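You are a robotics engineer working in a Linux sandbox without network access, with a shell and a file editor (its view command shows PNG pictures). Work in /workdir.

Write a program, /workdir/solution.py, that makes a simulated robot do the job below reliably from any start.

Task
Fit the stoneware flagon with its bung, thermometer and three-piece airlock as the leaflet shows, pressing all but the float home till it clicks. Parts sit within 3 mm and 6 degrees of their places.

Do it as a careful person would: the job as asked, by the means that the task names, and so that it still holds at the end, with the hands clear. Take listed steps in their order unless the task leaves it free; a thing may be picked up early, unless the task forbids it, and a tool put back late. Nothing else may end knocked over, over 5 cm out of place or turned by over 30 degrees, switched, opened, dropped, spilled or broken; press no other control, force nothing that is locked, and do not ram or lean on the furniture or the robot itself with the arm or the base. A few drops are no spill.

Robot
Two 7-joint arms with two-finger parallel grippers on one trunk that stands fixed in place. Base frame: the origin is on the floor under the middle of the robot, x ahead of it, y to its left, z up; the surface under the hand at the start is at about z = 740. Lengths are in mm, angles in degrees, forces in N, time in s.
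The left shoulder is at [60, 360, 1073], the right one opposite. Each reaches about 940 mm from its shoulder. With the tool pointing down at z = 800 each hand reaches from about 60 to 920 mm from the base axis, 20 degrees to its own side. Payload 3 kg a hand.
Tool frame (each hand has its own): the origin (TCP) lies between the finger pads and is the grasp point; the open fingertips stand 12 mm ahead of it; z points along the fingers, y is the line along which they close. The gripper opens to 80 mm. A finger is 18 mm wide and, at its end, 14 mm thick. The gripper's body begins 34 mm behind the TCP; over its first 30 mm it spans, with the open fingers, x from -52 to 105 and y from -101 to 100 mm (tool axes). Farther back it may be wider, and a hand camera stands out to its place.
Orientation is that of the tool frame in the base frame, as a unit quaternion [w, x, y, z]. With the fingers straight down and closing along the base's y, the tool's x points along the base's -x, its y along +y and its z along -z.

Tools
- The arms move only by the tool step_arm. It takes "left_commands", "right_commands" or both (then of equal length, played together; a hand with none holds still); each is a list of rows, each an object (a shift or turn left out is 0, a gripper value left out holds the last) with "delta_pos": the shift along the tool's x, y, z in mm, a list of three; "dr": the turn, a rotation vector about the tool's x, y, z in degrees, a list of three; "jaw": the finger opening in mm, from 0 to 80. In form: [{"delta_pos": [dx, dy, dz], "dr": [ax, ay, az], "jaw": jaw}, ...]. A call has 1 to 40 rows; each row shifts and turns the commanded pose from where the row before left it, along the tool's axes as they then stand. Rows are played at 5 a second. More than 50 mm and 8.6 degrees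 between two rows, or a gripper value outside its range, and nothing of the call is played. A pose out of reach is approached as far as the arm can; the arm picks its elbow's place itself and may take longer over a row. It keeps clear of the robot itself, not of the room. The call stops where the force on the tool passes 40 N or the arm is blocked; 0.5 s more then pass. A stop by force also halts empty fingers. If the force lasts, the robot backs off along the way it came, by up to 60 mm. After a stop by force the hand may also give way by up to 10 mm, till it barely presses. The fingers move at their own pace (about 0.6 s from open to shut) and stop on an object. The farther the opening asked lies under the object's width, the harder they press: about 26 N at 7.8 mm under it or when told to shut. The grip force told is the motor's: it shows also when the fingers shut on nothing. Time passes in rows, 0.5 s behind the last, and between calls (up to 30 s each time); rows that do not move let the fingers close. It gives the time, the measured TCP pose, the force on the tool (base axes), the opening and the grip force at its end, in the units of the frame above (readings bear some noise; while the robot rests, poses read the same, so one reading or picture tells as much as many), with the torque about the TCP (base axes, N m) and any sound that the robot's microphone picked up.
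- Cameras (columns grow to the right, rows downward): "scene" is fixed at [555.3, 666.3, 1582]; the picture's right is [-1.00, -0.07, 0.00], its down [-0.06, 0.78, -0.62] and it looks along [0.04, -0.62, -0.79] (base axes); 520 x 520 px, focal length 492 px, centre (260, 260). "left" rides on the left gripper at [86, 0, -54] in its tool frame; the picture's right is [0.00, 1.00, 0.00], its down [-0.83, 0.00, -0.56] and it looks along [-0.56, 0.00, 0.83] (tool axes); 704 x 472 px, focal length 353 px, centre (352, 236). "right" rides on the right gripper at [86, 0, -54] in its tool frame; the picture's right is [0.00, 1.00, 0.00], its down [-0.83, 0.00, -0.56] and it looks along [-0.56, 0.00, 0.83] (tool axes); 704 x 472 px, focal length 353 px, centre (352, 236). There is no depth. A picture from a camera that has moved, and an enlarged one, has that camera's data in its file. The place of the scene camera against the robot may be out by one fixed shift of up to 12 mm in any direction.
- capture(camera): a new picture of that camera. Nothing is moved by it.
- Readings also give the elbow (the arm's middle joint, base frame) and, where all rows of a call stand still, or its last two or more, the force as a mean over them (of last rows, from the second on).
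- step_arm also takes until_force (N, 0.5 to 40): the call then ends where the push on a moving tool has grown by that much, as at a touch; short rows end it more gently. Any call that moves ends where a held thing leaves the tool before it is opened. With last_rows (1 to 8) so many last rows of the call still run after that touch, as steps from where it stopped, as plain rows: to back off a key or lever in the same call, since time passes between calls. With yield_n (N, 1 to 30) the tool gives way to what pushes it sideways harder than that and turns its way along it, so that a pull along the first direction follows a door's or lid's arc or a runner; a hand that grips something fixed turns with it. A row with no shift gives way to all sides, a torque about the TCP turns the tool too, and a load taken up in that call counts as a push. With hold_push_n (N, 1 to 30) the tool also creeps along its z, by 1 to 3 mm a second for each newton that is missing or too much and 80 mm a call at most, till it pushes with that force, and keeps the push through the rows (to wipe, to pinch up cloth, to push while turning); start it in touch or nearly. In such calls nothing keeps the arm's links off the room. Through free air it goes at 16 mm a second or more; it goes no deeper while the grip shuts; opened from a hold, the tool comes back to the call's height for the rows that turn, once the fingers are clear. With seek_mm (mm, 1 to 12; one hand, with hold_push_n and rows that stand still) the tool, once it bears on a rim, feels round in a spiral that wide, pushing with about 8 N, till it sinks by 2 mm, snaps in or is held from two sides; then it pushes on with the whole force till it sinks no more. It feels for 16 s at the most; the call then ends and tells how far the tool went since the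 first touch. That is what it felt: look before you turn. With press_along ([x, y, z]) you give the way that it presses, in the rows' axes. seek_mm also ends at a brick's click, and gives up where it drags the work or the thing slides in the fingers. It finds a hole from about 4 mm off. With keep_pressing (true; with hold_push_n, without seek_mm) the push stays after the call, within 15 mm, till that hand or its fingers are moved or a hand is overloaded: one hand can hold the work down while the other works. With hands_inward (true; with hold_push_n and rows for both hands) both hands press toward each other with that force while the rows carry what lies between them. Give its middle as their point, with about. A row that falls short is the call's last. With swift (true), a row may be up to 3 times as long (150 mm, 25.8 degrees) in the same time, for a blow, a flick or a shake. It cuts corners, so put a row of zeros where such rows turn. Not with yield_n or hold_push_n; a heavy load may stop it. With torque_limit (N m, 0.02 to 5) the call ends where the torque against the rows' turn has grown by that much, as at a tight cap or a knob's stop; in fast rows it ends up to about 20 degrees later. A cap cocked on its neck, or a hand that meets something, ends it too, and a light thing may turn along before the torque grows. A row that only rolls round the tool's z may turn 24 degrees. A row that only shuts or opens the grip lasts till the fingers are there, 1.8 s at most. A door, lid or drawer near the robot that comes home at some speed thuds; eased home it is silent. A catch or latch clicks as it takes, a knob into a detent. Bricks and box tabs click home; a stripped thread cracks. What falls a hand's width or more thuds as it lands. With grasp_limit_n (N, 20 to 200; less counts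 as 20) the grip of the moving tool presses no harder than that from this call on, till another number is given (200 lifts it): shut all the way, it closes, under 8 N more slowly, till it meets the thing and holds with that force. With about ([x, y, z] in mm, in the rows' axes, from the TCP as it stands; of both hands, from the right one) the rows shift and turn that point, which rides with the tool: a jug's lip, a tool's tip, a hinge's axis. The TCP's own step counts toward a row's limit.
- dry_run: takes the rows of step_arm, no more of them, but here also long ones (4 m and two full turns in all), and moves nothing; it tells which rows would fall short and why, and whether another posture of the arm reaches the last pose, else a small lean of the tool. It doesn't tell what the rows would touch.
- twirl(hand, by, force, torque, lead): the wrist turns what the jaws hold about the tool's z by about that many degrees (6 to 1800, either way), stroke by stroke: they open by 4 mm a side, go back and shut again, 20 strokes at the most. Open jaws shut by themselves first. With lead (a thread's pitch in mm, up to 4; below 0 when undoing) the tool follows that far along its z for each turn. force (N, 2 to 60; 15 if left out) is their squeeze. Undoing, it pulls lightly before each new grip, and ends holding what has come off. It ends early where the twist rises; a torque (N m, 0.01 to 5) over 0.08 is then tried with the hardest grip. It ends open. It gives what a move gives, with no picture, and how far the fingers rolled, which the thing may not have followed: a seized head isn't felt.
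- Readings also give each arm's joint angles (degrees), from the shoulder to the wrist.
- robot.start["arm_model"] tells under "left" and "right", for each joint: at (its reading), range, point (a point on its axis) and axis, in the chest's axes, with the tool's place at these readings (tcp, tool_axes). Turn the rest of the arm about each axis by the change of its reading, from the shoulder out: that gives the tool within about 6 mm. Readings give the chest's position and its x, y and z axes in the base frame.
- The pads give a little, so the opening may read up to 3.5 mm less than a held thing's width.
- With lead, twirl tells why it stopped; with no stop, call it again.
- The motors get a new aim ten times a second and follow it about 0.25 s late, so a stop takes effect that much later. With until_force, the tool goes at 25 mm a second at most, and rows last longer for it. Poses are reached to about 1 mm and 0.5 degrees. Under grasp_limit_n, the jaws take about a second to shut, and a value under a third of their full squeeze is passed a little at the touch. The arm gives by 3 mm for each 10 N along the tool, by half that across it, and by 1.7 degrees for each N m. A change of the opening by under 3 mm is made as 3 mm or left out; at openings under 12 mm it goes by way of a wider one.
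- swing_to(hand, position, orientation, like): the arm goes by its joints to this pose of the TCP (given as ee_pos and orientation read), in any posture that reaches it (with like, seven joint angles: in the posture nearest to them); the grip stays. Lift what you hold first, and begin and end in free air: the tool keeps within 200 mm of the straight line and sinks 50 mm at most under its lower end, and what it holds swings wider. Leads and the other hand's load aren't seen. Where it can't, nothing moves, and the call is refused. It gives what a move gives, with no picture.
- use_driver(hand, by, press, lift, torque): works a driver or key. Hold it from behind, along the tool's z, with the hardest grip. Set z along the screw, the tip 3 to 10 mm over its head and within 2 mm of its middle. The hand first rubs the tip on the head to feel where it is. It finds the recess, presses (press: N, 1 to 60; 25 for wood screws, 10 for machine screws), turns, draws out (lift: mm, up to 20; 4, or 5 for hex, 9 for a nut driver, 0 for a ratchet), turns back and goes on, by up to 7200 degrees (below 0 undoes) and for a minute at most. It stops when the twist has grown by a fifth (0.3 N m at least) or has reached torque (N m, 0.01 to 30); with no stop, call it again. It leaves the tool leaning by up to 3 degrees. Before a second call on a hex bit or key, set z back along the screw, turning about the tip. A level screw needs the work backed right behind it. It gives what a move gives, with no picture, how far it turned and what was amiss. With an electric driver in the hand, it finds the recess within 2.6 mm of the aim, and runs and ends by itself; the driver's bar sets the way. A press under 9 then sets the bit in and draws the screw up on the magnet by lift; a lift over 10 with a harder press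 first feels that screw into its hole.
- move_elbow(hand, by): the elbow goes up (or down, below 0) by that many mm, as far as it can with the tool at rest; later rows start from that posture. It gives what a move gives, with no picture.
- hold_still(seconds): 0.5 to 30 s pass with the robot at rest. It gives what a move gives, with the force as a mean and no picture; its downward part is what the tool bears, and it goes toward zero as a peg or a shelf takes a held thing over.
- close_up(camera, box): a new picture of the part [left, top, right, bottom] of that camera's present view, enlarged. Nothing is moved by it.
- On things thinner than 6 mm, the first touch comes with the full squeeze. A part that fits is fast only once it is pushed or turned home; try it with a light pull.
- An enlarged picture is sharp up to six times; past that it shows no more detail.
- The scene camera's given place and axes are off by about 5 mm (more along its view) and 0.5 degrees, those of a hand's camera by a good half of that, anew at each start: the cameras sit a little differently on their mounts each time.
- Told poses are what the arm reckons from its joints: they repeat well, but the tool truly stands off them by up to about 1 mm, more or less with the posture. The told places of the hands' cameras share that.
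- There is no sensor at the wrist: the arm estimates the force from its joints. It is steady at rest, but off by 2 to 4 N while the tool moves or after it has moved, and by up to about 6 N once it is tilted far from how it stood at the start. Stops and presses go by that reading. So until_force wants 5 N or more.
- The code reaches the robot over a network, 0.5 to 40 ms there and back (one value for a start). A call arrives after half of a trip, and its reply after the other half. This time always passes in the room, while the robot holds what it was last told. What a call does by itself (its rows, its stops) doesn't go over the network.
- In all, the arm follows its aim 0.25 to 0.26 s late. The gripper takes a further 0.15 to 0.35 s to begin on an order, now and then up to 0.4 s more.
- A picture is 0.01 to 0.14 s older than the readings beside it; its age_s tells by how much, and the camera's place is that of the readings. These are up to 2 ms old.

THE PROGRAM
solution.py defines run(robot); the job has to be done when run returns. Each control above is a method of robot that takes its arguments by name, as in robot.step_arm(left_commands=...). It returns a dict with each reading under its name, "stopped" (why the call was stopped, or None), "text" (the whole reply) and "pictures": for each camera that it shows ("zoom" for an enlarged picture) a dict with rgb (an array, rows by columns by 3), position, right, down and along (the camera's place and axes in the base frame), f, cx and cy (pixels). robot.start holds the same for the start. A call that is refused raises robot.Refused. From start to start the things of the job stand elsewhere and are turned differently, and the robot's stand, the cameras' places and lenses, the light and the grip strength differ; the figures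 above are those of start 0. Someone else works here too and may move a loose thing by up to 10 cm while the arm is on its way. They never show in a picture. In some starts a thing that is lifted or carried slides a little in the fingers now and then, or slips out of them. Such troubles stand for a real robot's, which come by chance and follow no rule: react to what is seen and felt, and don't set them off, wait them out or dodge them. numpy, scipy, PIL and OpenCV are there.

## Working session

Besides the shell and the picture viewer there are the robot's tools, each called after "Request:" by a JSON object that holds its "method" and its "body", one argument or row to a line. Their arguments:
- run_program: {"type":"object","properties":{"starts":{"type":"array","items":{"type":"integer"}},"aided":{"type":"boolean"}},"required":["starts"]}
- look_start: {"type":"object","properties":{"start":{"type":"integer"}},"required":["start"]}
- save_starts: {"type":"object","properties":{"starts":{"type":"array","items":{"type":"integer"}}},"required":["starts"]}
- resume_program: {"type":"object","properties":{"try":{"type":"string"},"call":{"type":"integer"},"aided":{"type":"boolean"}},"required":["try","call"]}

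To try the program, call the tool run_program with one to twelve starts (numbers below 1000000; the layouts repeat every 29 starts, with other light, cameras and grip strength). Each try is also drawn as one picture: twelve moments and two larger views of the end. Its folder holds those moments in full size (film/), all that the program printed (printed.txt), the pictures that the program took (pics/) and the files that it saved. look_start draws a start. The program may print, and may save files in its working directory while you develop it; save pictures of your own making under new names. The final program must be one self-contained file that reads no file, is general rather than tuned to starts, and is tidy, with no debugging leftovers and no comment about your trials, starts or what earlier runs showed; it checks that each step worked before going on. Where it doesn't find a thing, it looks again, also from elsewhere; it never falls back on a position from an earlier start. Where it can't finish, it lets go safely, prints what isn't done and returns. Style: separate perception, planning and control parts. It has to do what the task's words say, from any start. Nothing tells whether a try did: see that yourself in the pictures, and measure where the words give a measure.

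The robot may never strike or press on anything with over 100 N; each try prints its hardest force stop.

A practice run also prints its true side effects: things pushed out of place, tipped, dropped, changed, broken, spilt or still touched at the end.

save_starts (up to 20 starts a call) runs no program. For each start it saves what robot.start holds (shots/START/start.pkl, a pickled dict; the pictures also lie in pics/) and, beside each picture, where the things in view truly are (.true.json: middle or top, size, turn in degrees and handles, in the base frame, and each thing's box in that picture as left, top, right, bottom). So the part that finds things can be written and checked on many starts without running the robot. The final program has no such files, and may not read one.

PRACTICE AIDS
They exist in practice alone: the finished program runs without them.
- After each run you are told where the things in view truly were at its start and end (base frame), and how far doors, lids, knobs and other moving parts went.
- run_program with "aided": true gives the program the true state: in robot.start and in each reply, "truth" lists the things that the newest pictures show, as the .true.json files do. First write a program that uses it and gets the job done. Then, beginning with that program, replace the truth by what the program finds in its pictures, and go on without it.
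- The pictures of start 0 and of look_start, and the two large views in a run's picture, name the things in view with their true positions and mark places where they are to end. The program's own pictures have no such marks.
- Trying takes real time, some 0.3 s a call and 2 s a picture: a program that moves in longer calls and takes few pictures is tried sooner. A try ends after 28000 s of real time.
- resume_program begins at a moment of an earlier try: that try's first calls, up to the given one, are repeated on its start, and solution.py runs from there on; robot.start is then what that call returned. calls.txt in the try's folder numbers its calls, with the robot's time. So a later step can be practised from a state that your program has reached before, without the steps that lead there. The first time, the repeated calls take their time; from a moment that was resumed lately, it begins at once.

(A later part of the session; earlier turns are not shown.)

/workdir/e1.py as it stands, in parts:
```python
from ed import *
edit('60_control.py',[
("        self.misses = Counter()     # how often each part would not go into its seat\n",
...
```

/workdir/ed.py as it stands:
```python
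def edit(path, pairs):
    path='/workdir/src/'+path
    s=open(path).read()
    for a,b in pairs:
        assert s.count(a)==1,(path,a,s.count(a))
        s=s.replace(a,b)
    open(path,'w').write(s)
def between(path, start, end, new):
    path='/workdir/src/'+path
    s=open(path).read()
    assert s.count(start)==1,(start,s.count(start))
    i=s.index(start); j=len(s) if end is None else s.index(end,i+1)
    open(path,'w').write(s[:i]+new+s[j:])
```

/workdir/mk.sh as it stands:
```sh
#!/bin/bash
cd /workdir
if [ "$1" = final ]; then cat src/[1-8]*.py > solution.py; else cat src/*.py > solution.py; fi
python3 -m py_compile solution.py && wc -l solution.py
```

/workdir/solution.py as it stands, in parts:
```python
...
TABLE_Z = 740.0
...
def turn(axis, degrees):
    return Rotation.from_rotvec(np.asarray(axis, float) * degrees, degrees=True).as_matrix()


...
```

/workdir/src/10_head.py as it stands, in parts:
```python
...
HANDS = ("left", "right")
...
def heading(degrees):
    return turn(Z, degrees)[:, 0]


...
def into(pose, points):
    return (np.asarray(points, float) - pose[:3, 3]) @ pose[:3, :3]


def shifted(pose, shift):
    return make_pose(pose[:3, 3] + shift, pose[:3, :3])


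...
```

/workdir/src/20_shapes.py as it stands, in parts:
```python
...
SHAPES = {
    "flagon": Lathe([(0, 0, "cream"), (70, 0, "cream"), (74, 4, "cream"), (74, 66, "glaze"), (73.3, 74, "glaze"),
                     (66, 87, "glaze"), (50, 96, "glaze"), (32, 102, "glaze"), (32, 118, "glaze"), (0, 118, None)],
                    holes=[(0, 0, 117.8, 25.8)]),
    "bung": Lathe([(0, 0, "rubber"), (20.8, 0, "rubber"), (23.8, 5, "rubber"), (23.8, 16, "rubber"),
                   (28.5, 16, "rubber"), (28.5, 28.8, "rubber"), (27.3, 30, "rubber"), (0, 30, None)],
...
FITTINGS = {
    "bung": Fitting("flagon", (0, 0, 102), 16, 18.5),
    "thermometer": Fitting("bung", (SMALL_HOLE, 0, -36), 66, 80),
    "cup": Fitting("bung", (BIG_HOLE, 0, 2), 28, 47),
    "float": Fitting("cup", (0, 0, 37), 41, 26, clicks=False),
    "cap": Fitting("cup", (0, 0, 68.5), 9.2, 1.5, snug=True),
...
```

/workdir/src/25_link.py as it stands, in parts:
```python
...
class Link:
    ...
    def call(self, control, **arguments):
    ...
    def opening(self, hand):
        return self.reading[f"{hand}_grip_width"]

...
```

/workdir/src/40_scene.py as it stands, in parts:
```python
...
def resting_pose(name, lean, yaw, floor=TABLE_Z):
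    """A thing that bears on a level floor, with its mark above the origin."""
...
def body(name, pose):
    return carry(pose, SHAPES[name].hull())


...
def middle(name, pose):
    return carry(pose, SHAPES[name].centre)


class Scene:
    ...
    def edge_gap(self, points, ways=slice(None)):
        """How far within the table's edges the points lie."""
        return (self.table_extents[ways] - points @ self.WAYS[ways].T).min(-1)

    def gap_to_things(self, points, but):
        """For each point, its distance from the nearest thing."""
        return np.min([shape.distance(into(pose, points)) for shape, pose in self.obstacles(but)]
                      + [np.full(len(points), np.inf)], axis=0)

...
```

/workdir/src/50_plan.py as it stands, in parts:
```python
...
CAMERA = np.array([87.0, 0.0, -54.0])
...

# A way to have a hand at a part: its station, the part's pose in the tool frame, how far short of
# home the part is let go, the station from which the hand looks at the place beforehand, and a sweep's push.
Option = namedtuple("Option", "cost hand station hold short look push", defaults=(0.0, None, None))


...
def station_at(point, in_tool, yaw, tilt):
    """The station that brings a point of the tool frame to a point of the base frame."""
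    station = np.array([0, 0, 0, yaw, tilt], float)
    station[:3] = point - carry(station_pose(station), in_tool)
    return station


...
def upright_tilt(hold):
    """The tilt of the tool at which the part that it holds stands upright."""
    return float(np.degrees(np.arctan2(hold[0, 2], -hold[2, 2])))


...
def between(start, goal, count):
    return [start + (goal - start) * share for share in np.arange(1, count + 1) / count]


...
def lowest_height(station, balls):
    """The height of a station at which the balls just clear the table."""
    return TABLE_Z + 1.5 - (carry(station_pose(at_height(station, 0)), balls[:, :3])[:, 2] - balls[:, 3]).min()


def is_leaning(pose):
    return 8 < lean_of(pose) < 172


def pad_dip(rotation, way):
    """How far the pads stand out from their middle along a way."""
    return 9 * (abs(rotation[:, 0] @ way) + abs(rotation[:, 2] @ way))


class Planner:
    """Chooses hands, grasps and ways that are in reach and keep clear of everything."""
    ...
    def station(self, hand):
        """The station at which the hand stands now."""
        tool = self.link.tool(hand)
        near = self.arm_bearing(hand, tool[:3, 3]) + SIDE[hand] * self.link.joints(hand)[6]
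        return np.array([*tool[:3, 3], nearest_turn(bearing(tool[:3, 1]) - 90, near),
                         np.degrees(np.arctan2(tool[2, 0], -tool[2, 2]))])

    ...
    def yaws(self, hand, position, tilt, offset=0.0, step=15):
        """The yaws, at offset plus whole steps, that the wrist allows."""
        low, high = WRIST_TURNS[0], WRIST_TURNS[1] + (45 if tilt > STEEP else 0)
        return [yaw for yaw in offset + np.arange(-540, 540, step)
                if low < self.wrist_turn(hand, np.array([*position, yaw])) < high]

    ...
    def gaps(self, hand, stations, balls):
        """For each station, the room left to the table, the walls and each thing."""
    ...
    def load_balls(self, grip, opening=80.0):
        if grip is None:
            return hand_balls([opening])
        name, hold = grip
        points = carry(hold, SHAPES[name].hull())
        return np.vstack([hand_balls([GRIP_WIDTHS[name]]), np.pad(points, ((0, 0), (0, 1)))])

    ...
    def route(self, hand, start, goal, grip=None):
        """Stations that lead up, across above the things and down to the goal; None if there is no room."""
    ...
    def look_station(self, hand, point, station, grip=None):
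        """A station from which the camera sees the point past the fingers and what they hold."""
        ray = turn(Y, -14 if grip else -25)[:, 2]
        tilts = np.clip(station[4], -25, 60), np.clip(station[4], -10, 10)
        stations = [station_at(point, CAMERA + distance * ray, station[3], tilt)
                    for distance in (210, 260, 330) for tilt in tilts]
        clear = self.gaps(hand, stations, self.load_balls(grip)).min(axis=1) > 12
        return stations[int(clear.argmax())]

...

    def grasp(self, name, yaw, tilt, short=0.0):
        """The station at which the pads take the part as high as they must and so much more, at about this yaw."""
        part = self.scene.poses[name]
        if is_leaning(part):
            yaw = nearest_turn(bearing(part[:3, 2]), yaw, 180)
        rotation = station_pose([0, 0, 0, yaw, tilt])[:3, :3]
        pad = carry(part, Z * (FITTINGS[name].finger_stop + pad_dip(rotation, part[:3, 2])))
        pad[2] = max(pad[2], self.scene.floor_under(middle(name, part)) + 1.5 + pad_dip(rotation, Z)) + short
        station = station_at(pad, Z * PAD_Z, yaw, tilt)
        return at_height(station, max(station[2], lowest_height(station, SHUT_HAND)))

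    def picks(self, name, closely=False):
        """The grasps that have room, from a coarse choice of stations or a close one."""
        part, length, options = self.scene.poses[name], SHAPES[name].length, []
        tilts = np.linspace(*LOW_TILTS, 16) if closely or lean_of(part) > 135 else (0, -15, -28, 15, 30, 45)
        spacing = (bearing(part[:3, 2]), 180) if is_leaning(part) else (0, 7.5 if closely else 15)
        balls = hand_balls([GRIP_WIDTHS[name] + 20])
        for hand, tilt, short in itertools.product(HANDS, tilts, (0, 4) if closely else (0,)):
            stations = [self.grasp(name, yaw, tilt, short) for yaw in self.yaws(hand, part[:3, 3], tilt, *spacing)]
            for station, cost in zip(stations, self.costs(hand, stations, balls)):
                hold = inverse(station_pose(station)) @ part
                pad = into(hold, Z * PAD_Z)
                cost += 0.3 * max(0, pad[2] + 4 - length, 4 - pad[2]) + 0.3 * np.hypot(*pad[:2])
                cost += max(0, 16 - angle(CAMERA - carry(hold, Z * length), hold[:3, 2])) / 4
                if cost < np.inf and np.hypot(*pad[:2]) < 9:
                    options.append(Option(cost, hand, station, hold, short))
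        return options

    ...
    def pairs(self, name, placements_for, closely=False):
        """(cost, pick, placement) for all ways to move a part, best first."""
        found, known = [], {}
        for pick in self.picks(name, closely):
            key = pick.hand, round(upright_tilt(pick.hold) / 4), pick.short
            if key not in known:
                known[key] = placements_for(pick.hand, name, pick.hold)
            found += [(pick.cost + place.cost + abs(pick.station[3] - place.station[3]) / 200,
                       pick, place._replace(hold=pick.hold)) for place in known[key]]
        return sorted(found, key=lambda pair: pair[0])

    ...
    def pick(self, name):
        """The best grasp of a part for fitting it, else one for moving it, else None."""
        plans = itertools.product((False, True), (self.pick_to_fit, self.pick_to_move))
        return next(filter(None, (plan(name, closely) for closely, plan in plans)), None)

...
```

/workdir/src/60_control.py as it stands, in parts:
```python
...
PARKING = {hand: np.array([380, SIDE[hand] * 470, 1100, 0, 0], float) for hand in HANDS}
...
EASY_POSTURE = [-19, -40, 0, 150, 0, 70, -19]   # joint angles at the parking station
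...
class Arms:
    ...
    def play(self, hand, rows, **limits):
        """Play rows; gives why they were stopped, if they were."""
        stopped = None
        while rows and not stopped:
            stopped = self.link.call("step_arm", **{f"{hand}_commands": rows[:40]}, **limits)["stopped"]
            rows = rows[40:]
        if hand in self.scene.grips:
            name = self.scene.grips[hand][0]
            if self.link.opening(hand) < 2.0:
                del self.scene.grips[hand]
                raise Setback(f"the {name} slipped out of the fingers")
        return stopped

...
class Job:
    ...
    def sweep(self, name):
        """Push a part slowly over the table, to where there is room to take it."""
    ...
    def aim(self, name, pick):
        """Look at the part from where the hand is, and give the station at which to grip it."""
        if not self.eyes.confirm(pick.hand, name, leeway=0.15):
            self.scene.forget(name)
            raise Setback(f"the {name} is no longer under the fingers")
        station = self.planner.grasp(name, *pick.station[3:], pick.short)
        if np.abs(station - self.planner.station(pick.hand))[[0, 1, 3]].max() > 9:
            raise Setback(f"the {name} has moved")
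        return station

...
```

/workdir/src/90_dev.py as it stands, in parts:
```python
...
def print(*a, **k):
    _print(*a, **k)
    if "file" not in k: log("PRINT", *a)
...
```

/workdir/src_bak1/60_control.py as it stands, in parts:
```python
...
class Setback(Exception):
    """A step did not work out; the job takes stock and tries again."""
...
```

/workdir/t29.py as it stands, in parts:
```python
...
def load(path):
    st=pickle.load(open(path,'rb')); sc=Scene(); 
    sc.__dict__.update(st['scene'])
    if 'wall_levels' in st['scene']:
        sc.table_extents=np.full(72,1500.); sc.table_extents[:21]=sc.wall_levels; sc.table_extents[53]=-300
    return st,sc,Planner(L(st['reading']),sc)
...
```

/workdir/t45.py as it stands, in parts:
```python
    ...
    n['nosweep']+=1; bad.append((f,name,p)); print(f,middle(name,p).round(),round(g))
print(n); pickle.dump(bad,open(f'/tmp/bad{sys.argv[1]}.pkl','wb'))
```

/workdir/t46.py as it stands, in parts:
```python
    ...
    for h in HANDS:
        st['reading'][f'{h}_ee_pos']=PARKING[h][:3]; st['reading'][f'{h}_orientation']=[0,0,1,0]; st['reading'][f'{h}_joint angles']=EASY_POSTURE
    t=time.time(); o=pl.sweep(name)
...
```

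```bash
cd /workdir && python3 - <<'EOF'
from ed import *
edit('50_plan.py',[
("""# A way to have a hand at a part: its station, the part's pose in the tool frame, how far short of
# home the part is let go, the station from which the hand looks at the place beforehand, and a sweep's push.
Option = namedtuple("Option", "cost hand station hold short look push", defaults=(0.0, None, None))
""","""# A way to have a hand at a part: its station, the part's pose in the tool frame, how far short of the usual
# depth the hand stops, how much nearer to the part's tip than usual it grips, the station from which it looks
# at the place beforehand, and a sweep's push.
Option = namedtuple("Option", "cost hand station hold short slide look push", defaults=(0.0, 0.0, None, None))
"""),
("""        tilts = np.clip(station[4], -25, 60), np.clip(station[4], -10, 10)
        stations = [station_at(point, CAMERA + distance * ray, station[3], tilt)
                    for distance in (210, 260, 330) for tilt in tilts]
        clear = self.gaps(hand, stations, self.load_balls(grip)).min(axis=1) > 12
""","""        tilts = np.clip(station[4], -25, 60), np.clip(station[4], -25, 45), np.clip(station[4], -10, 10)
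        distances = (135, 170, 210, 260, 330) if grip and self.scene.fitted else (210, 260, 330)
        stations = [station_at(point, CAMERA + distance * ray, station[3], tilt)
                    for distance in distances for tilt in tilts]
        clear = self.gaps(hand, stations, self.load_balls(grip)).min(axis=1) > 12
"""),
("""    def grasp(self, name, yaw, tilt, short=0.0):
        \"\"\"The station at which the pads take the part as high as they must and so much more, at about this yaw.\"\"\"""",
"""    def grasp(self, name, yaw, tilt, short, slide):
        \"\"\"The station, at about this yaw, at which the pads take the part clear of the end that goes in.\"\"\""""),
("pad_dip(rotation, part[:3, 2])))","pad_dip(rotation, part[:3, 2]) - slide))"),
("""        for hand, tilt, short in itertools.product(HANDS, tilts, (0, 4) if closely else (0,)):
            stations = [self.grasp(name, yaw, tilt, short) for yaw in self.yaws(hand, part[:3, 3], tilt, *spacing)]
""","""        offsets = [(0, 0)]
        if closely:
            offsets = itertools.product((0, 4), (0, 10, 20) if is_leaning(part) else (0,))
        for hand, tilt, offset in itertools.product(HANDS, tilts, offsets):
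            stations = [self.grasp(name, yaw, tilt, *offset) for yaw in self.yaws(hand, part[:3, 3], tilt, *spacing)]
"""),
("""                if cost < np.inf and np.hypot(*pad[:2]) < 9:
                    options.append(Option(cost, hand, station, hold, short))""","""                if cost < np.inf and np.hypot(*pad[:2]) < 9 and pad[2] > -offset[0] - 9 * (offset[1] == 0):
                    options.append(Option(cost + offset[1] / 10, hand, station, hold, *offset))"""),
("round(upright_tilt(pick.hold) / 4), pick.short\n","round(upright_tilt(pick.hold) / 4), pick.short, pick.slide\n"),
])
s=open('src/60_control.py').read()
s=s.replace("self.planner.grasp(name, *pick.station[3:], pick.short)","self.planner.grasp(name, *pick.station[3:], pick.short, pick.slide)")
open('src/60_control.py','w').write(s)
edit('60_control.py',[("""        if hand in self.scene.grips:
            name = self.scene.grips[hand][0]
            if self.link.opening(hand) < 2.0:
                del self.scene.grips[hand]
                raise Setback(f"the {name} slipped out of the fingers")
""","""        if hand in self.scene.grips:
            if stopped and "left the tool" in stopped:
                self.link.call("hold_still", seconds=1.0)       # empty fingers shut in this time
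            if self.link.opening(hand) < 2.0:
                raise Setback(f"the {self.scene.grips.pop(hand)[0]} slipped out of the fingers")
""")])
EOF
./mk.sh; cat > t51.py <<'EOF'
from t29 import *
import sys
rng=np.random.default_rng(int(sys.argv[1])); t0=time.time()
Planner.in_reach=lambda self,hand,stops: all(self.route(hand,a,b[0],b[1]) is not None for a,b in zip([self.station(hand)]+[s[0] for s in stops],stops))
files=[sorted(glob.glob(d+'/state*cap.pkl'))[0] for d in glob.glob('runs/03[68]_*')]
n=Counter(); bad=[]
while time.time()-t0<float(sys.argv[2]):
    f=files[rng.integers(len(files))]; name='cap'
    st,sc,pl=load(f)
    if name not in sc.poses: continue
    for h in HANDS:
        st['reading'][f'{h}_ee_pos']=PARKING[h][:3]; st['reading'][f'{h}_orientation']=[0,0,1,0]; st['reading'][f'{h}_joint angles']=EASY_POSTURE
    a=sc.poses['cap'][:3,3]; b=sc.poses['flagon'][:3,3]; s=(a+(b-a)*rng.uniform(0,.5))*[1,1,0]
    d=rng.uniform(0,360); lean=rng.choice([0,90,180]); p=shifted(resting_pose(name,lean,d+rng.choice([-90,90])),s); stop='free'
    for k in range(int(rng.uniform(60,400)/2)):
        q=shifted(p,2*heading(d))
        if sc.gap_to_things(body(name,q),[name]).min()<0.5: stop='hit'; break
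        if sc.edge_gap(body(name,q)).min()<0: stop='edge'; break
        p=q
    if stop=='edge': n['edge']+=1; continue
    if stop=='hit':
        if lean!=90: p=shifted(p,-rng.uniform(0,30)*heading(d))
        stop=min((SHAPES[k].distance(into(q,body(name,p))).min(),k) for k,q in sc.poses.items() if k!=name)[1]
    sc.poses[name]=p
    r='pick' if pl.pick(name) else 'sweep' if pl.sweep(name) else 'NONE'
    n[stop,int(lean),r]+=1
    if r=='NONE': bad.append((f,name,p)); print(f[5:16],stop,lean,middle(name,p).round())
for k in sorted(n,key=str): print(k,n[k])
pickle.dump(bad,open(f'/tmp/bad{sys.argv[1]}.pkl','wb'))
EOF
(OMP_NUM_THREADS=1 timeout 560 python3 t51.py 1 480 > /tmp/a1.txt 2>&1 &) ; OMP_NUM_THREADS=1 timeout 560 python3 t51.py 2 480 2>&1| tail -60
```

```text
2130 solution.py
038_start72 free 0 [880.  55. 746.]
036_start62 leaflet 90 [913.  76. 759.]
038_start72 leaflet 90 [892. 227. 759.]
036_start62 leaflet 0 [923.  68. 746.]
038_start68 free 90 [804. -62. 759.]
038_start68 flagon 90 [731. -51. 759.]
036_start58 leaflet 90 [792. 109. 759.]
038_start75 leaflet 90 [771.  74. 759.]
036_start47 leaflet 90 [808. 168. 759.]
036_start47 leaflet 90 [807. 173. 759.]
038_start73 leaflet 90 [705. 274. 759.]
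036_start62 free 0 [ 993. -315.  746.]
036_start43 leaflet 90 [895. 220. 759.]
038_start68 leaflet 90 [875. 202. 759.]
038_start72 free 180 [880. 138. 746.]
038_start67 free 0 [805.  55. 746.]
036_start62 free 90 [ 976. -184.  759.]
036_start62 leaflet 0 [907.  76. 746.]
036_start42 leaflet 90 [837. 242. 759.]
038_start72 leaflet 90 [887. 115. 759.]
('block', 0, 'pick') 1
('flagon', 0, 'pick') 20
('flagon', 180, 'pick') 21
('flagon', 90, 'NONE') 1
('flagon', 90, 'sweep') 13
('free', 0, 'NONE') 3
('free', 0, 'pick') 98
('free', 180, 'NONE') 1
('free', 180, 'pick') 90
('free', 90, 'NONE') 2
('free', 90, 'pick') 94
('free', 90, 'sweep') 3
('leaflet', 0, 'NONE') 2
('leaflet', 0, 'pick') 10
('leaflet', 180, 'pick') 6
('leaflet', 90, 'NONE') 11
('leaflet', 90, 'sweep') 1
edge 23
```

```bash
cd /workdir && python3 - <<'EOF'
from ed import *
edit('50_plan.py',[
("""        offsets = [(0, 0)]
        if closely:
            offsets = itertools.product((0, 4), (0, 10, 20) if is_leaning(part) else (0,))
""","""        slides = np.arange(0, min(FITTINGS[name].finger_stop + 9, 21), 10) if is_leaning(part) else (0,)
        offsets = itertools.product((0, 4), slides) if closely else [(0, 0)]
"""),
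(" and pad[2] > -offset[0] - 9 * (offset[1] == 0):",":"),
])
EOF
./mk.sh; cp runs/038_start74/state0258_cap.pkl resume.pkl
```

```text
2129 solution.py
```

Request:
{"method": "resume_program", "body": {
  "try": "038_start74",
  "call": 258,
  "aided": true
}}

```text
start 74: the program ran to its end; ended at 438 s after 83 calls; force stops 0; side effects: none; picture: runs/039_start74/film.png
truly, at the start (base frame, mm): stoneware flagon middle [531.0, -69.0, 799.0], turned 174.0 degrees; airlock float middle [617.0, 64.0, 759.0], turned -173.0 degrees; two-hole bung middle [615.0, 135.0, 755.0], turned -57.0 degrees; thermometer middle [592.0, -396.0, 800.0], turned -104.0 degrees; airlock cup middle [689.0, 49.0, 756.0], turned 110.0 degrees; airlock cap middle [743.0, 172.0, 747.0], turned -45.0 degrees; oak block middle [600.0, -360.0, 758.0], turned -104.0 degrees
truly, at the end (base frame, mm): stoneware flagon middle [531.0, -68.0, 799.0], turned 174.0 degrees; two-hole bung middle [531.0, -68.0, 857.0], turned -86.0 degrees; thermometer middle [532.0, -85.0, 863.0], turned -102.0 degrees; airlock cup middle [530.0, -56.0, 883.0], turned 107.0 degrees; airlock cap middle [530.0, -56.0, 919.0], turned -40.0 degrees; oak block middle [601.0, -363.0, 758.0], turned -102.0 degrees
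['cap']
```

```bash
cd /workdir && rm -f resume.pkl; python3 sm.py 039_start74 | cut -c1-300; grep "confirm flagon" runs/039_start74/log.txt | cut -c1-200
```

```text
039_start74 
  cap@258 ERR-search-cap@262=4 pick_to_fit:NONE pick_to_move:NONE pick_to_fit:NONE move:r y22 t-29 θ-119 s4 place_held:NONE set_down:r y-12 t-26 θ-116 
  cap@290 fit:l y-11 t30 θ-60 place:l y-90 t-60 θ-60 +snap h4 seat0.97 «['cap']»
[317 t410] confirm flagon True shares [0.71] n 282 [531.  -67.8 799. ] ERR [0.  0.2 0. ] tilt 0.0/0 holes -86.3 true -86.0 ERR [-0.   0.2  0. ] tilt 0.0/0
```

Request:
{"method": "run_program", "body": {
  "starts": [87,99],
  "aided": true
}}

```text
start 87: the program ran to its end; ended at 356 s after 283 calls; force stops 0; side effects: none; picture: runs/040_start87/film.png
truly, at the start (base frame, mm): stoneware flagon middle [636.0, -10.0, 799.0], turned -31.0 degrees; airlock float middle [776.0, -110.0, 759.0], turned -88.0 degrees; two-hole bung middle [518.0, 187.0, 755.0], turned 42.0 degrees; thermometer middle [788.0, -262.0, 800.0], turned -120.0 degrees; airlock cup middle [668.0, -186.0, 756.0], turned 139.0 degrees; airlock cap middle [629.0, 372.0, 747.0], turned 54.0 degrees; oak block middle [806.0, -230.0, 758.0], turned -120.0 degrees
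truly, at the end (base frame, mm): stoneware flagon middle [635.0, -10.0, 799.0], turned -30.0 degrees; airlock float middle [636.0, -22.0, 900.0], turned -73.0 degrees; two-hole bung middle [635.0, -10.0, 857.0], turned 102.0 degrees; thermometer middle [632.0, 6.0, 863.0], turned -124.0 degrees; airlock cup middle [638.0, -22.0, 883.0], turned -62.0 degrees; airlock cap middle [638.0, -22.0, 919.0], turned 25.0 degrees
All parts are fitted.

start 99: the program ran to its end; ended at 429 s after 332 calls; force stops 0; side effects: none; picture: runs/040_start99/film.png
truly, at the start (base frame, mm): stoneware flagon middle [681.0, 75.0, 799.0], turned 100.0 degrees; airlock float middle [558.0, 148.0, 759.0], turned 31.0 degrees; two-hole bung middle [708.0, 282.0, 755.0], turned 69.0 degrees; thermometer middle [708.0, -239.0, 800.0], turned -54.0 degrees; airlock cup middle [820.0, -219.0, 756.0], turned -72.0 degrees; airlock cap middle [469.0, 91.0, 747.0], turned -161.0 degrees; oak block middle [686.0, -209.0, 758.0], turned -54.0 degrees; leaflet middle [914.0, 245.0, 873.0], turned -89.0 degrees
truly, at the end (base frame, mm): stoneware flagon middle [681.0, 75.0, 799.0], turned 100.0 degrees; airlock float middle [682.0, 61.0, 900.0], turned -16.0 degrees; two-hole bung middle [681.0, 75.0, 857.0], turned 84.0 degrees; thermometer middle [683.0, 92.0, 863.0], turned -54.0 degrees; airlock cup middle [680.0, 63.0, 883.0], turned 172.0 degrees; airlock cap middle [680.0, 63.0, 919.0], turned -160.0 degrees
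cup: the cup slipped out of the fingers
float: the float is no longer under the fingers
All parts are fitted.
```

```bash
cd /workdir && python3 sm.py '040_*' | cut -c1-260; grep -h -B2 "confirm flagon" runs/040_*/log.txt | grep -v "elbow\|^--" | sed 's/ F \[.*//' | cut -c1-150
```

```text
040_start87 
  bung@34 fit:r y30 t0 θ0 place:r y90 t0 θ0 +snap h4 seat0.98 
  therm@82 fit:r y45 t-15 θ-13 place:r y45 t-13 θ-13 +snap h4 seat0.75 
  cup@134 fit:r y49 t0 θ90 place:r y-75 t90 θ90 +snap h4 seat0.85 
  float@190 fit:r y75 t-15 θ-15 place:r y90 t-14 θ-14 s17 h3 seat0.97 
  cap@235 fit:l y-45 t0 θ0 place:l y-75 t0 θ0 +snap h4 seat0.98 «All parts are fitted.»
040_start99 
  bung@33 fit:l y-45 t0 θ0 place:l y-30 t-0 θ0 +snap h4 seat0.97 
  therm@82 fit:r y60 t-15 θ-15 place:r y60 t-14 θ-15 +snap h4 seat0.76 
  cup@133 fit:r y197 t0 θ90 «the cup slipped out of the fingers» 
  cup@152 fit:r y195 t0 θ90 place:r y-90 t90 θ90 +snap h5 seat0.95 
  float@223 fit:l y-60 t0 θ0 no-float@239 «the float is no longer under the fingers» 
  float@239 fit:l y-30 t0 θ0 place:l y-75 t2 θ2 s17 h3 seat0.9 
  cap@283 fit:r y75 t0 θ0 place:r y75 t0 θ0 +snap h4 seat0.97 «All parts are fitted.»
[54 t65]   step r 13 [ 637.7   28.5 1007.3]
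[57 t66] confirm flagon True shares [0.44] n 211 [635.1  -9.9 799. ] ERR [-0.9  0.1  0. ] tilt 0.0/0 
[59 t68]   step r 3 [ 635.2   -9.3 1006.7]
[60 t70]   step r 6 [635.4  -9.  909. ]
[61 t70] confirm flagon True shares [0.41] n 246 [635.6  -9.5 799. ] ERR [-0.4  0.5  0. ] tilt 0.0/0 
[103 t122]   step r 3 [656.8  32.  959.1]
[106 t123] confirm flagon True shares [1.0] n 190 [635.2  -9.7 799. ] ERR [-0.8  0.3 -0. ] tilt 0.0/0 holes 101.5 true 101.0 ERR [-0.8  0.3 -0. ] tilt
[108 t124]   step r 3 [657.   31.7 986.6]
[109 t126]   step r 3 [631.1   6.8 986.5]
[110 t126] confirm flagon True shares [0.93] n 246 [635.1  -9.9 799. ] ERR [-0.9  0.1 -0. ] tilt 0.0/0 holes 101.6 true 101.0 ERR [-0.9  0.1 -0. ] til
[159 t200]   step r 7 [ 662.  -111.6  863.1]
[162 t201] confirm flagon True shares [0.82] n 164 [634.2  -9.5 799. ] ERR [-0.8  0.5  0. ] tilt 0.0/0 holes 101.8 true 102.0 ERR [-0.8  0.5  0. ] til
[216 t276]   step r 10 [ 636.2   12.  1010.7]
[219 t277] confirm flagon True shares [0.75] n 353 [634.5  -9.9 799. ] ERR [-0.5  0.1 -0. ] tilt 0.0/0 holes 101.9 true 102.0 ERR [-0.4  0.1 -0. ] til
[221 t279]   step r 3 [ 636.5  -22.  1010.9]
[222 t280]   step r 3 [637.  -23.4 981.5]
[223 t280] confirm flagon True shares [0.71] n 311 [634.2 -10.  799. ] ERR [-0.8  0.  -0. ] tilt 0.0/0 holes 102.2 true 102.0 ERR [-0.8  0.  -0. ] til
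[254 t327]   step l 22 [651.6 -74.9 996.8]
[257 t327] confirm flagon True shares [0.67] n 348 [635.9 -10.3 799. ] ERR [ 0.9 -0.3 -0. ] tilt 0.0/0 holes 101.9 true 102.0 ERR [ 0.9 -0.3 -0. ] til
[258 t327] measure_hold cap True shares [0.99, 0.99, 0.99, 0.99, 0.68, 0.68, 0.69, 0.97] n 451 [652.1 -74.9 989.7] ERR [ 1.1  0.1 -0.3] tilt 0.2/0 pad
[259 t330]   step l 5 [638.4 -21.4 956.3]
[260 t330] confirm flagon True shares [0.78] n 320 [635.9 -10.1 799. ] ERR [ 0.9 -0.1 -0. ] tilt 0.0/0 holes 101.8 true 102.0 ERR [ 0.9 -0.1 -0. ] til
[53 t56]   step l 13 [ 711.8   55.5 1006.9]
[56 t57] confirm flagon True shares [0.36] n 212 [680.9  74.9 799. ] ERR [-0.1 -0.1 -0. ] tilt 0.0/0 
[58 t58]   step l 3 [ 681.2   75.  1006.9]
[59 t60]   step l 6 [681.1  75.7 908.6]
[60 t60] confirm flagon True shares [0.71] n 245 [681.4  74.5 799. ] ERR [ 0.4 -0.5  0. ] tilt 0.1/0 
[103 t110]   step r 3 [700.  120.  960.1]
[106 t111] confirm flagon True shares [1.0] n 152 [680.5  74.6 799. ] ERR [-0.5 -0.4 -0. ] tilt 0.0/0 holes 84.2 true 84.0 ERR [-0.5 -0.4 -0. ] tilt 0
[108 t113]   step r 3 [700.2 119.6 986. ]
[109 t114]   step r 3 [682.9  90.6 985.7]
[110 t114] confirm flagon True shares [0.98] n 246 [680.4  74.5 799. ] ERR [-0.6 -0.5  0. ] tilt 0.0/0 holes 84.2 true 84.0 ERR [-0.6 -0.5  0. ] tilt 
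[187 t245] confirm flagon True shares [0.85] n 161 [681.5  75.2 799. ] ERR [0.5 0.2 0. ] tilt 0.0/0 holes 84.0 true 84.0 ERR [0.5 0.2 0. ] tilt 0.0/0
[266 t353]   step l 10 [694.6   8.2 998.5]
[269 t354] confirm flagon True shares [0.79] n 353 [681.5  74.8 799. ] ERR [ 0.5 -0.2  0. ] tilt 0.0/0 holes 84.0 true 84.0 ERR [ 0.5 -0.2  0. ] tilt 
[270 t354] measure_hold float True shares [0.99, 0.99, 0.99, 0.99, 0.99, 0.99, 0.99, 0.91] n 138 [694.1   9.3 979.8] ERR [0.1 0.3 0.8] tilt 0.5/1 pad 
[271 t356]   step l 4 [681.9  62.1 979.3]
[272 t356] confirm flagon True shares [0.75] n 358 [681.2  74.6 799. ] ERR [ 0.2 -0.4  0. ] tilt 0.0/0 holes 84.1 true 84.0 ERR [ 0.2 -0.4  0. ] tilt 
[302 t399]   step r 12 [694.4 114.9 999.6]
[305 t400] confirm flagon True shares [0.73] n 414 [680.5  74.9 799. ] ERR [-0.5 -0.1 -0. ] tilt 0.1/0 holes 84.3 true 84.0 ERR [-0.5 -0.1 -0. ] tilt 
[306 t400] measure_hold cap True shares [0.99, 0.99, 0.99, 0.99, 0.99, 0.69, 0.69, 0.94] n 472 [693.9 115.4 991.7] ERR [-0.1  0.4 -0.3] tilt 0.6/1 pad
[307 t403]   step r 5 [678.6  62.2 956. ]
[308 t403] confirm flagon True shares [0.71] n 248 [680.7  74.8 799. ] ERR [-0.3 -0.2 -0. ] tilt 0.0/0 holes 84.7 true 84.0 ERR [-0.3 -0.2 -0. ] tilt 
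```

```bash
cd /workdir && python3 - <<'EOF'
from ed import *
between('50_plan.py','    def look_station(','    # -- grasps and placements','''    def look_station(self, hand, point, station, grip=None):
        """The nearest station above the point from which the camera sees it past the fingers and what they hold."""
        ray, balls = turn(Y, -14 if grip else -25)[:, 2], self.load_balls(grip)
        tilts = np.clip(station[4], -25, 60), np.clip(station[4], -25, 45), np.clip(station[4], -10, 10)
        distances = (135, 170, 210, 260, 330) if grip and self.scene.fitted else (210, 260, 330)
        for distance, tilt in itertools.product(distances, tilts):
            look = station_at(point, CAMERA + distance * ray, station[3], tilt)
            above = look[2] - lowest_height(look, balls) > point[2] - TABLE_Z
            if above and self.gaps(hand, [look], balls).min() > 12:
                break
        return look

''')
EOF
./mk.sh; grep -n -A16 "def look_station" solution.py | tail -7
```

```text
2131 solution.py
1380-        return look
1381-
1382-    # -- grasps and placements
1383-
1384-    def grasp(self, name, yaw, tilt, short, slide):
1385-        """The station, at about this yaw, at which the pads take the part clear of the end that goes in."""
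1386-        part = self.scene.poses[name]
```

Request:
{"method": "run_program", "body": {
  "starts": [88],
  "aided": true
}}

```text
start 88: the program ran to its end; ended at 341 s after 279 calls; force stops 0; side effects: none; picture: runs/041_start88/film.png
truly, at the start (base frame, mm): stoneware flagon middle [701.0, -81.0, 799.0], turned 74.0 degrees; airlock float middle [390.0, 30.0, 759.0], turned -40.0 degrees; two-hole bung middle [701.0, 174.0, 755.0], turned 178.0 degrees; thermometer middle [739.0, -358.0, 800.0], turned -104.0 degrees; airlock cup middle [522.0, -120.0, 756.0], turned -17.0 degrees; airlock cap middle [556.0, 22.0, 747.0], turned -113.0 degrees; oak block middle [747.0, -322.0, 758.0], turned -104.0 degrees
truly, at the end (base frame, mm): stoneware flagon middle [702.0, -81.0, 799.0], turned 74.0 degrees; two-hole bung middle [702.0, -81.0, 857.0], turned -93.0 degrees; thermometer middle [701.0, -98.0, 863.0], turned -103.0 degrees; airlock cup middle [702.0, -69.0, 883.0], turned 104.0 degrees; airlock cap middle [702.0, -69.0, 919.0], turned -114.0 degrees
All parts are fitted.
```

Request:
{"method": "run_program", "body": {
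  "starts": [89,90,91,92,93,95,97,102,103,104,105,106],
  "aided": true
}}

```text
start 89: the program ran to its end; ended at 359 s after 293 calls; force stops 0; side effects: none; picture: runs/042_start89/film.png
truly, at the start (base frame, mm): stoneware flagon middle [604.0, 107.0, 799.0], turned -111.0 degrees; airlock float middle [679.0, 246.0, 759.0], turned -51.0 degrees; two-hole bung middle [641.0, 317.0, 755.0], turned 18.0 degrees; thermometer middle [626.0, -114.0, 800.0], turned -77.0 degrees; airlock cup middle [746.0, -91.0, 756.0], turned -38.0 degrees; airlock cap middle [565.0, 418.0, 747.0], turned 9.0 degrees; oak block middle [617.0, -78.0, 758.0], turned -77.0 degrees; leaflet middle [866.0, 430.0, 873.0], turned -87.0 degrees
truly, at the end (base frame, mm): stoneware flagon middle [604.0, 107.0, 799.0], turned -111.0 degrees; airlock float middle [596.0, 102.0, 900.0], turned -39.0 degrees; two-hole bung middle [604.0, 107.0, 857.0], turned 32.0 degrees; thermometer middle [618.0, 116.0, 863.0], turned -79.0 degrees; airlock cup middle [594.0, 101.0, 883.0], turned -141.0 degrees; airlock cap middle [594.0, 101.0, 919.0], turned 12.0 degrees
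All parts are fitted.

start 90: the program ran to its end; ended at 373 s after 301 calls; force stops 0; side effects: none; picture: runs/042_start90/film.png
truly, at the start (base frame, mm): stoneware flagon middle [498.0, 5.0, 799.0], turned -89.0 degrees; airlock float middle [787.0, 137.0, 759.0], turned 161.0 degrees; two-hole bung middle [691.0, 85.0, 755.0], turned 112.0 degrees; thermometer middle [671.0, -217.0, 800.0], turned -73.0 degrees; airlock cup middle [547.0, -260.0, 756.0], turned 20.0 degrees; airlock cap middle [566.0, 250.0, 747.0], turned 115.0 degrees; oak block middle [660.0, -182.0, 758.0], turned -73.0 degrees; leaflet middle [941.0, 123.0, 873.0], turned -87.0 degrees
truly, at the end (base frame, mm): stoneware flagon middle [496.0, 5.0, 799.0], turned -88.0 degrees; airlock float middle [506.0, 13.0, 900.0], turned 177.0 degrees; two-hole bung middle [496.0, 5.0, 857.0], turned -145.0 degrees; thermometer middle [483.0, -5.0, 863.0], turned -75.0 degrees; airlock cup middle [506.0, 12.0, 883.0], turned 44.0 degrees; airlock cap middle [506.0, 12.0, 919.0], turned 145.0 degrees
bung: the bung is no longer under the fingers
All parts are fitted.

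start 91: the program ran to its end; ended at 385 s after 316 calls; force stops 0; side effects: none; picture: runs/042_start91/film.png
truly, at the start (base frame, mm): stoneware flagon middle [467.0, 16.0, 799.0], turned 89.0 degrees; airlock float middle [628.0, 233.0, 759.0], turned 16.0 degrees; two-hole bung middle [707.0, 84.0, 755.0], turned -81.0 degrees; thermometer middle [602.0, -287.0, 800.0], turned -116.0 degrees; airlock cup middle [725.0, -188.0, 756.0], turned 171.0 degrees; airlock cap middle [805.0, -36.0, 747.0], turned -94.0 degrees; oak block middle [618.0, -254.0, 758.0], turned -116.0 degrees
truly, at the end (base frame, mm): stoneware flagon middle [467.0, 16.0, 799.0], turned 88.0 degrees; airlock float middle [477.0, 9.0, 900.0], turned 16.0 degrees; two-hole bung middle [467.0, 16.0, 857.0], turned 145.0 degrees; thermometer middle [453.0, 26.0, 863.0], turned -119.0 degrees; airlock cup middle [477.0, 9.0, 883.0], turned -16.0 degrees; airlock cap middle [477.0, 9.0, 919.0], turned -124.0 degrees
bung: the bung is no longer under the fingers
All parts are fitted.

start 92: the program ran to its end; ended at 336 s after 277 calls; force stops 0; side effects: none; picture: runs/042_start92/film.png
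truly, at the start (base frame, mm): stoneware flagon middle [646.0, 18.0, 799.0], turned -8.0 degrees; airlock float middle [760.0, 106.0, 759.0], turned 6.0 degrees; two-hole bung middle [664.0, 259.0, 755.0], turned 62.0 degrees; thermometer middle [581.0, -201.0, 800.0], turned -66.0 degrees; airlock cup middle [811.0, -199.0, 756.0], turned 39.0 degrees; airlock cap middle [535.0, 237.0, 747.0], turned 131.0 degrees; oak block middle [566.0, -167.0, 758.0], turned -66.0 degrees; leaflet middle [924.0, 181.0, 873.0], turned -99.0 degrees
truly, at the end (base frame, mm): stoneware flagon middle [646.0, 18.0, 799.0], turned -9.0 degrees; airlock float middle [646.0, 4.0, 900.0], turned -95.0 degrees; two-hole bung middle [646.0, 18.0, 857.0], turned 92.0 degrees; thermometer middle [645.0, 35.0, 863.0], turned -65.0 degrees; airlock cup middle [646.0, 6.0, 883.0], turned -74.0 degrees; airlock cap middle [646.0, 6.0, 919.0], turned 146.0 degrees
All parts are fitted.

start 93: the program ran to its end; ended at 332 s after 284 calls; force stops 0; side effects: none; picture: runs/042_start93/film.png
truly, at the start (base frame, mm): stoneware flagon middle [567.0, 176.0, 799.0], turned 150.0 degrees; airlock float middle [660.0, -37.0, 759.0], turned 81.0 degrees; two-hole bung middle [747.0, 267.0, 755.0], turned 58.0 degrees; thermometer middle [649.0, -295.0, 800.0], turned -111.0 degrees; airlock cup middle [560.0, -68.0, 756.0], turned -106.0 degrees; airlock cap middle [691.0, -147.0, 747.0], turned -159.0 degrees; oak block middle [661.0, -260.0, 758.0], turned -111.0 degrees
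truly, at the end (base frame, mm): stoneware flagon middle [567.0, 175.0, 799.0], turned 150.0 degrees; airlock float middle [556.0, 175.0, 900.0], turned 82.0 degrees; two-hole bung middle [567.0, 175.0, 857.0], turned -3.0 degrees; thermometer middle [584.0, 174.0, 863.0], turned -111.0 degrees; airlock cup middle [555.0, 175.0, 883.0], turned -163.0 degrees; airlock cap middle [555.0, 175.0, 919.0], turned 170.0 degrees
All parts are fitted.

start 95: the program ran to its end; ended at 420 s after 328 calls; force stops 0; side effects: none; picture: runs/042_start95/film.png
truly, at the start (base frame, mm): stoneware flagon middle [730.0, 56.0, 799.0], turned -180.0 degrees; airlock float middle [621.0, 139.0, 759.0], turned -120.0 degrees; two-hole bung middle [709.0, 225.0, 755.0], turned -86.0 degrees; thermometer middle [769.0, -204.0, 800.0], turned -62.0 degrees; airlock cup middle [678.0, -130.0, 756.0], turned -166.0 degrees; airlock cap middle [564.0, 211.0, 747.0], turned 164.0 degrees; oak block middle [751.0, -171.0, 758.0], turned -62.0 degrees; leaflet middle [942.0, 282.0, 873.0], turned -93.0 degrees
truly, at the end (base frame, mm): stoneware flagon middle [730.0, 56.0, 799.0], turned -180.0 degrees; airlock float middle [721.0, 49.0, 900.0], turned -90.0 degrees; two-hole bung middle [730.0, 56.0, 857.0], turned 38.0 degrees; thermometer middle [743.0, 66.0, 863.0], turned -48.0 degrees; airlock cup middle [721.0, 49.0, 883.0], turned -116.0 degrees; airlock cap middle [721.0, 49.0, 919.0], turned 164.0 degrees
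thermometer: the thermometer slipped out of the fingers
All parts are fitted.

start 97: the program ran to its end; ended at 352 s after 299 calls; force stops 0; side effects: none; picture: runs/042_start97/film.png
truly, at the start (base frame, mm): stoneware flagon middle [695.0, -137.0, 799.0], turned 92.0 degrees; airlock float middle [804.0, -132.0, 759.0], turned -80.0 degrees; two-hole bung middle [655.0, -9.0, 755.0], turned 16.0 degrees; thermometer middle [863.0, -281.0, 800.0], turned -61.0 degrees; airlock cup middle [705.0, -406.0, 756.0], turned 84.0 degrees; airlock cap middle [667.0, 250.0, 747.0], turned 114.0 degrees
truly, at the end (base frame, mm): stoneware flagon middle [695.0, -137.0, 799.0], turned 92.0 degrees; airlock float middle [695.0, -150.0, 900.0], turned -117.0 degrees; two-hole bung middle [695.0, -137.0, 857.0], turned 91.0 degrees; thermometer middle [695.0, -120.0, 863.0], turned -33.0 degrees; airlock cup middle [695.0, -149.0, 883.0], turned -76.0 degrees; airlock cap middle [695.0, -149.0, 919.0], turned 114.0 degrees
All parts are fitted.

start 102: the program ran to its end; ended at 347 s after 287 calls; force stops 0; side effects: none; picture: runs/042_start102/film.png
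truly, at the start (base frame, mm): stoneware flagon middle [739.0, 117.0, 799.0], turned -10.0 degrees; airlock float middle [570.0, 276.0, 759.0], turned -30.0 degrees; two-hole bung middle [487.0, 89.0, 755.0], turned -112.0 degrees; thermometer middle [722.0, -130.0, 800.0], turned -95.0 degrees; airlock cup middle [625.0, -144.0, 756.0], turned -145.0 degrees; airlock cap middle [516.0, 421.0, 747.0], turned 99.0 degrees; oak block middle [724.0, -93.0, 758.0], turned -95.0 degrees; leaflet middle [834.0, 442.0, 873.0], turned -98.0 degrees
truly, at the end (base frame, mm): stoneware flagon middle [740.0, 117.0, 799.0], turned -10.0 degrees; airlock float middle [730.0, 120.0, 900.0], turned -30.0 degrees; two-hole bung middle [740.0, 117.0, 857.0], turned -21.0 degrees; thermometer middle [755.0, 111.0, 863.0], turned -94.0 degrees; airlock cup middle [728.0, 121.0, 883.0], turned 90.0 degrees; airlock cap middle [728.0, 121.0, 919.0], turned 175.0 degrees
cup: the cup is no longer under the fingers
All parts are fitted.

start 103: the program ran to its end; ended at 351 s after 294 calls; force stops 0; side effects: none; picture: runs/042_start103/film.png
truly, at the start (base frame, mm): stoneware flagon middle [531.0, -69.0, 799.0], turned 174.0 degrees; airlock float middle [617.0, 64.0, 759.0], turned -173.0 degrees; two-hole bung middle [615.0, 135.0, 755.0], turned -57.0 degrees; thermometer middle [592.0, -396.0, 800.0], turned -104.0 degrees; airlock cup middle [689.0, 49.0, 756.0], turned 110.0 degrees; airlock cap middle [743.0, 172.0, 747.0], turned -45.0 degrees; oak block middle [600.0, -360.0, 758.0], turned -104.0 degrees
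truly, at the end (base frame, mm): stoneware flagon middle [531.0, -69.0, 799.0], turned 175.0 degrees; airlock float middle [530.0, -58.0, 900.0], turned -177.0 degrees; two-hole bung middle [531.0, -69.0, 857.0], turned -85.0 degrees; thermometer middle [532.0, -86.0, 863.0], turned -88.0 degrees; airlock cup middle [530.0, -57.0, 883.0], turned 109.0 degrees; airlock cap middle [530.0, -57.0, 919.0], turned -60.0 degrees; oak block middle [598.0, -368.0, 758.0], turned -103.0 degrees
thermometer: the thermometer slipped out of the fingers
All parts are fitted.

start 104: the program ran to its end; ended at 318 s after 270 calls; force stops 0; side effects: none; picture: runs/042_start104/film.png
truly, at the start (base frame, mm): stoneware flagon middle [468.0, 31.0, 799.0], turned 32.0 degrees; airlock float middle [710.0, -64.0, 759.0], turned 129.0 degrees; two-hole bung middle [677.0, 128.0, 755.0], turned 133.0 degrees; thermometer middle [712.0, -334.0, 800.0], turned -63.0 degrees; airlock cup middle [505.0, -201.0, 756.0], turned -35.0 degrees; airlock cap middle [451.0, 194.0, 747.0], turned 138.0 degrees; oak block middle [695.0, -301.0, 758.0], turned -63.0 degrees; leaflet middle [884.0, 251.0, 873.0], turned -93.0 degrees
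truly, at the end (base frame, mm): stoneware flagon middle [467.0, 29.0, 799.0], turned 32.0 degrees; airlock float middle [466.0, 17.0, 900.0], turned 144.0 degrees; two-hole bung middle [467.0, 29.0, 857.0], turned 88.0 degrees; thermometer middle [467.0, 46.0, 863.0], turned -61.0 degrees; airlock cup middle [466.0, 17.0, 883.0], turned -74.0 degrees; airlock cap middle [466.0, 17.0, 919.0], turned 168.0 degrees
All parts are fitted.

start 105: the program ran to its end; ended at 369 s after 303 calls; force stops 0; side effects: none; picture: runs/042_start105/film.png
truly, at the start (base frame, mm): stoneware flagon middle [691.0, 69.0, 799.0], turned -5.0 degrees; airlock float middle [431.0, 134.0, 759.0], turned 80.0 degrees; two-hole bung middle [687.0, 253.0, 755.0], turned 89.0 degrees; thermometer middle [742.0, -283.0, 800.0], turned -74.0 degrees; airlock cup middle [588.0, -305.0, 756.0], turned 165.0 degrees; airlock cap middle [560.0, 202.0, 747.0], turned -4.0 degrees; leaflet middle [914.0, 151.0, 873.0], turned -88.0 degrees; oak block middle [731.0, -248.0, 758.0], turned -74.0 degrees
truly, at the end (base frame, mm): stoneware flagon middle [692.0, 68.0, 799.0], turned -5.0 degrees; two-hole bung middle [692.0, 68.0, 857.0], turned 87.0 degrees; thermometer middle [692.0, 85.0, 863.0], turned -79.0 degrees; airlock cup middle [691.0, 56.0, 883.0], turned -72.0 degrees; airlock cap middle [691.0, 56.0, 919.0], turned -4.0 degrees
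bung: the bung is no longer under the fingers
All parts are fitted.

start 106: the program ran to its end; ended at 320 s after 276 calls; force stops 0; side effects: none; picture: runs/042_start106/film.png
truly, at the start (base frame, mm): stoneware flagon middle [708.0, -23.0, 799.0], turned -108.0 degrees; airlock float middle [585.0, 189.0, 759.0], turned 58.0 degrees; two-hole bung middle [561.0, -74.0, 755.0], turned 4.0 degrees; thermometer middle [708.0, -244.0, 800.0], turned -66.0 degrees; airlock cup middle [571.0, -187.0, 756.0], turned -122.0 degrees; airlock cap middle [506.0, 81.0, 747.0], turned -134.0 degrees; oak block middle [693.0, -210.0, 758.0], turned -66.0 degrees; leaflet middle [940.0, 162.0, 873.0], turned -96.0 degrees
truly, at the end (base frame, mm): stoneware flagon middle [707.0, -23.0, 799.0], turned -108.0 degrees; airlock float middle [698.0, -21.0, 900.0], turned 73.0 degrees; two-hole bung middle [707.0, -23.0, 857.0], turned -12.0 degrees; thermometer middle [724.0, -27.0, 863.0], turned -64.0 degrees; airlock cup middle [695.0, -21.0, 883.0], turned -179.0 degrees; airlock cap middle [695.0, -21.0, 919.0], turned -164.0 degrees
All parts are fitted.
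```

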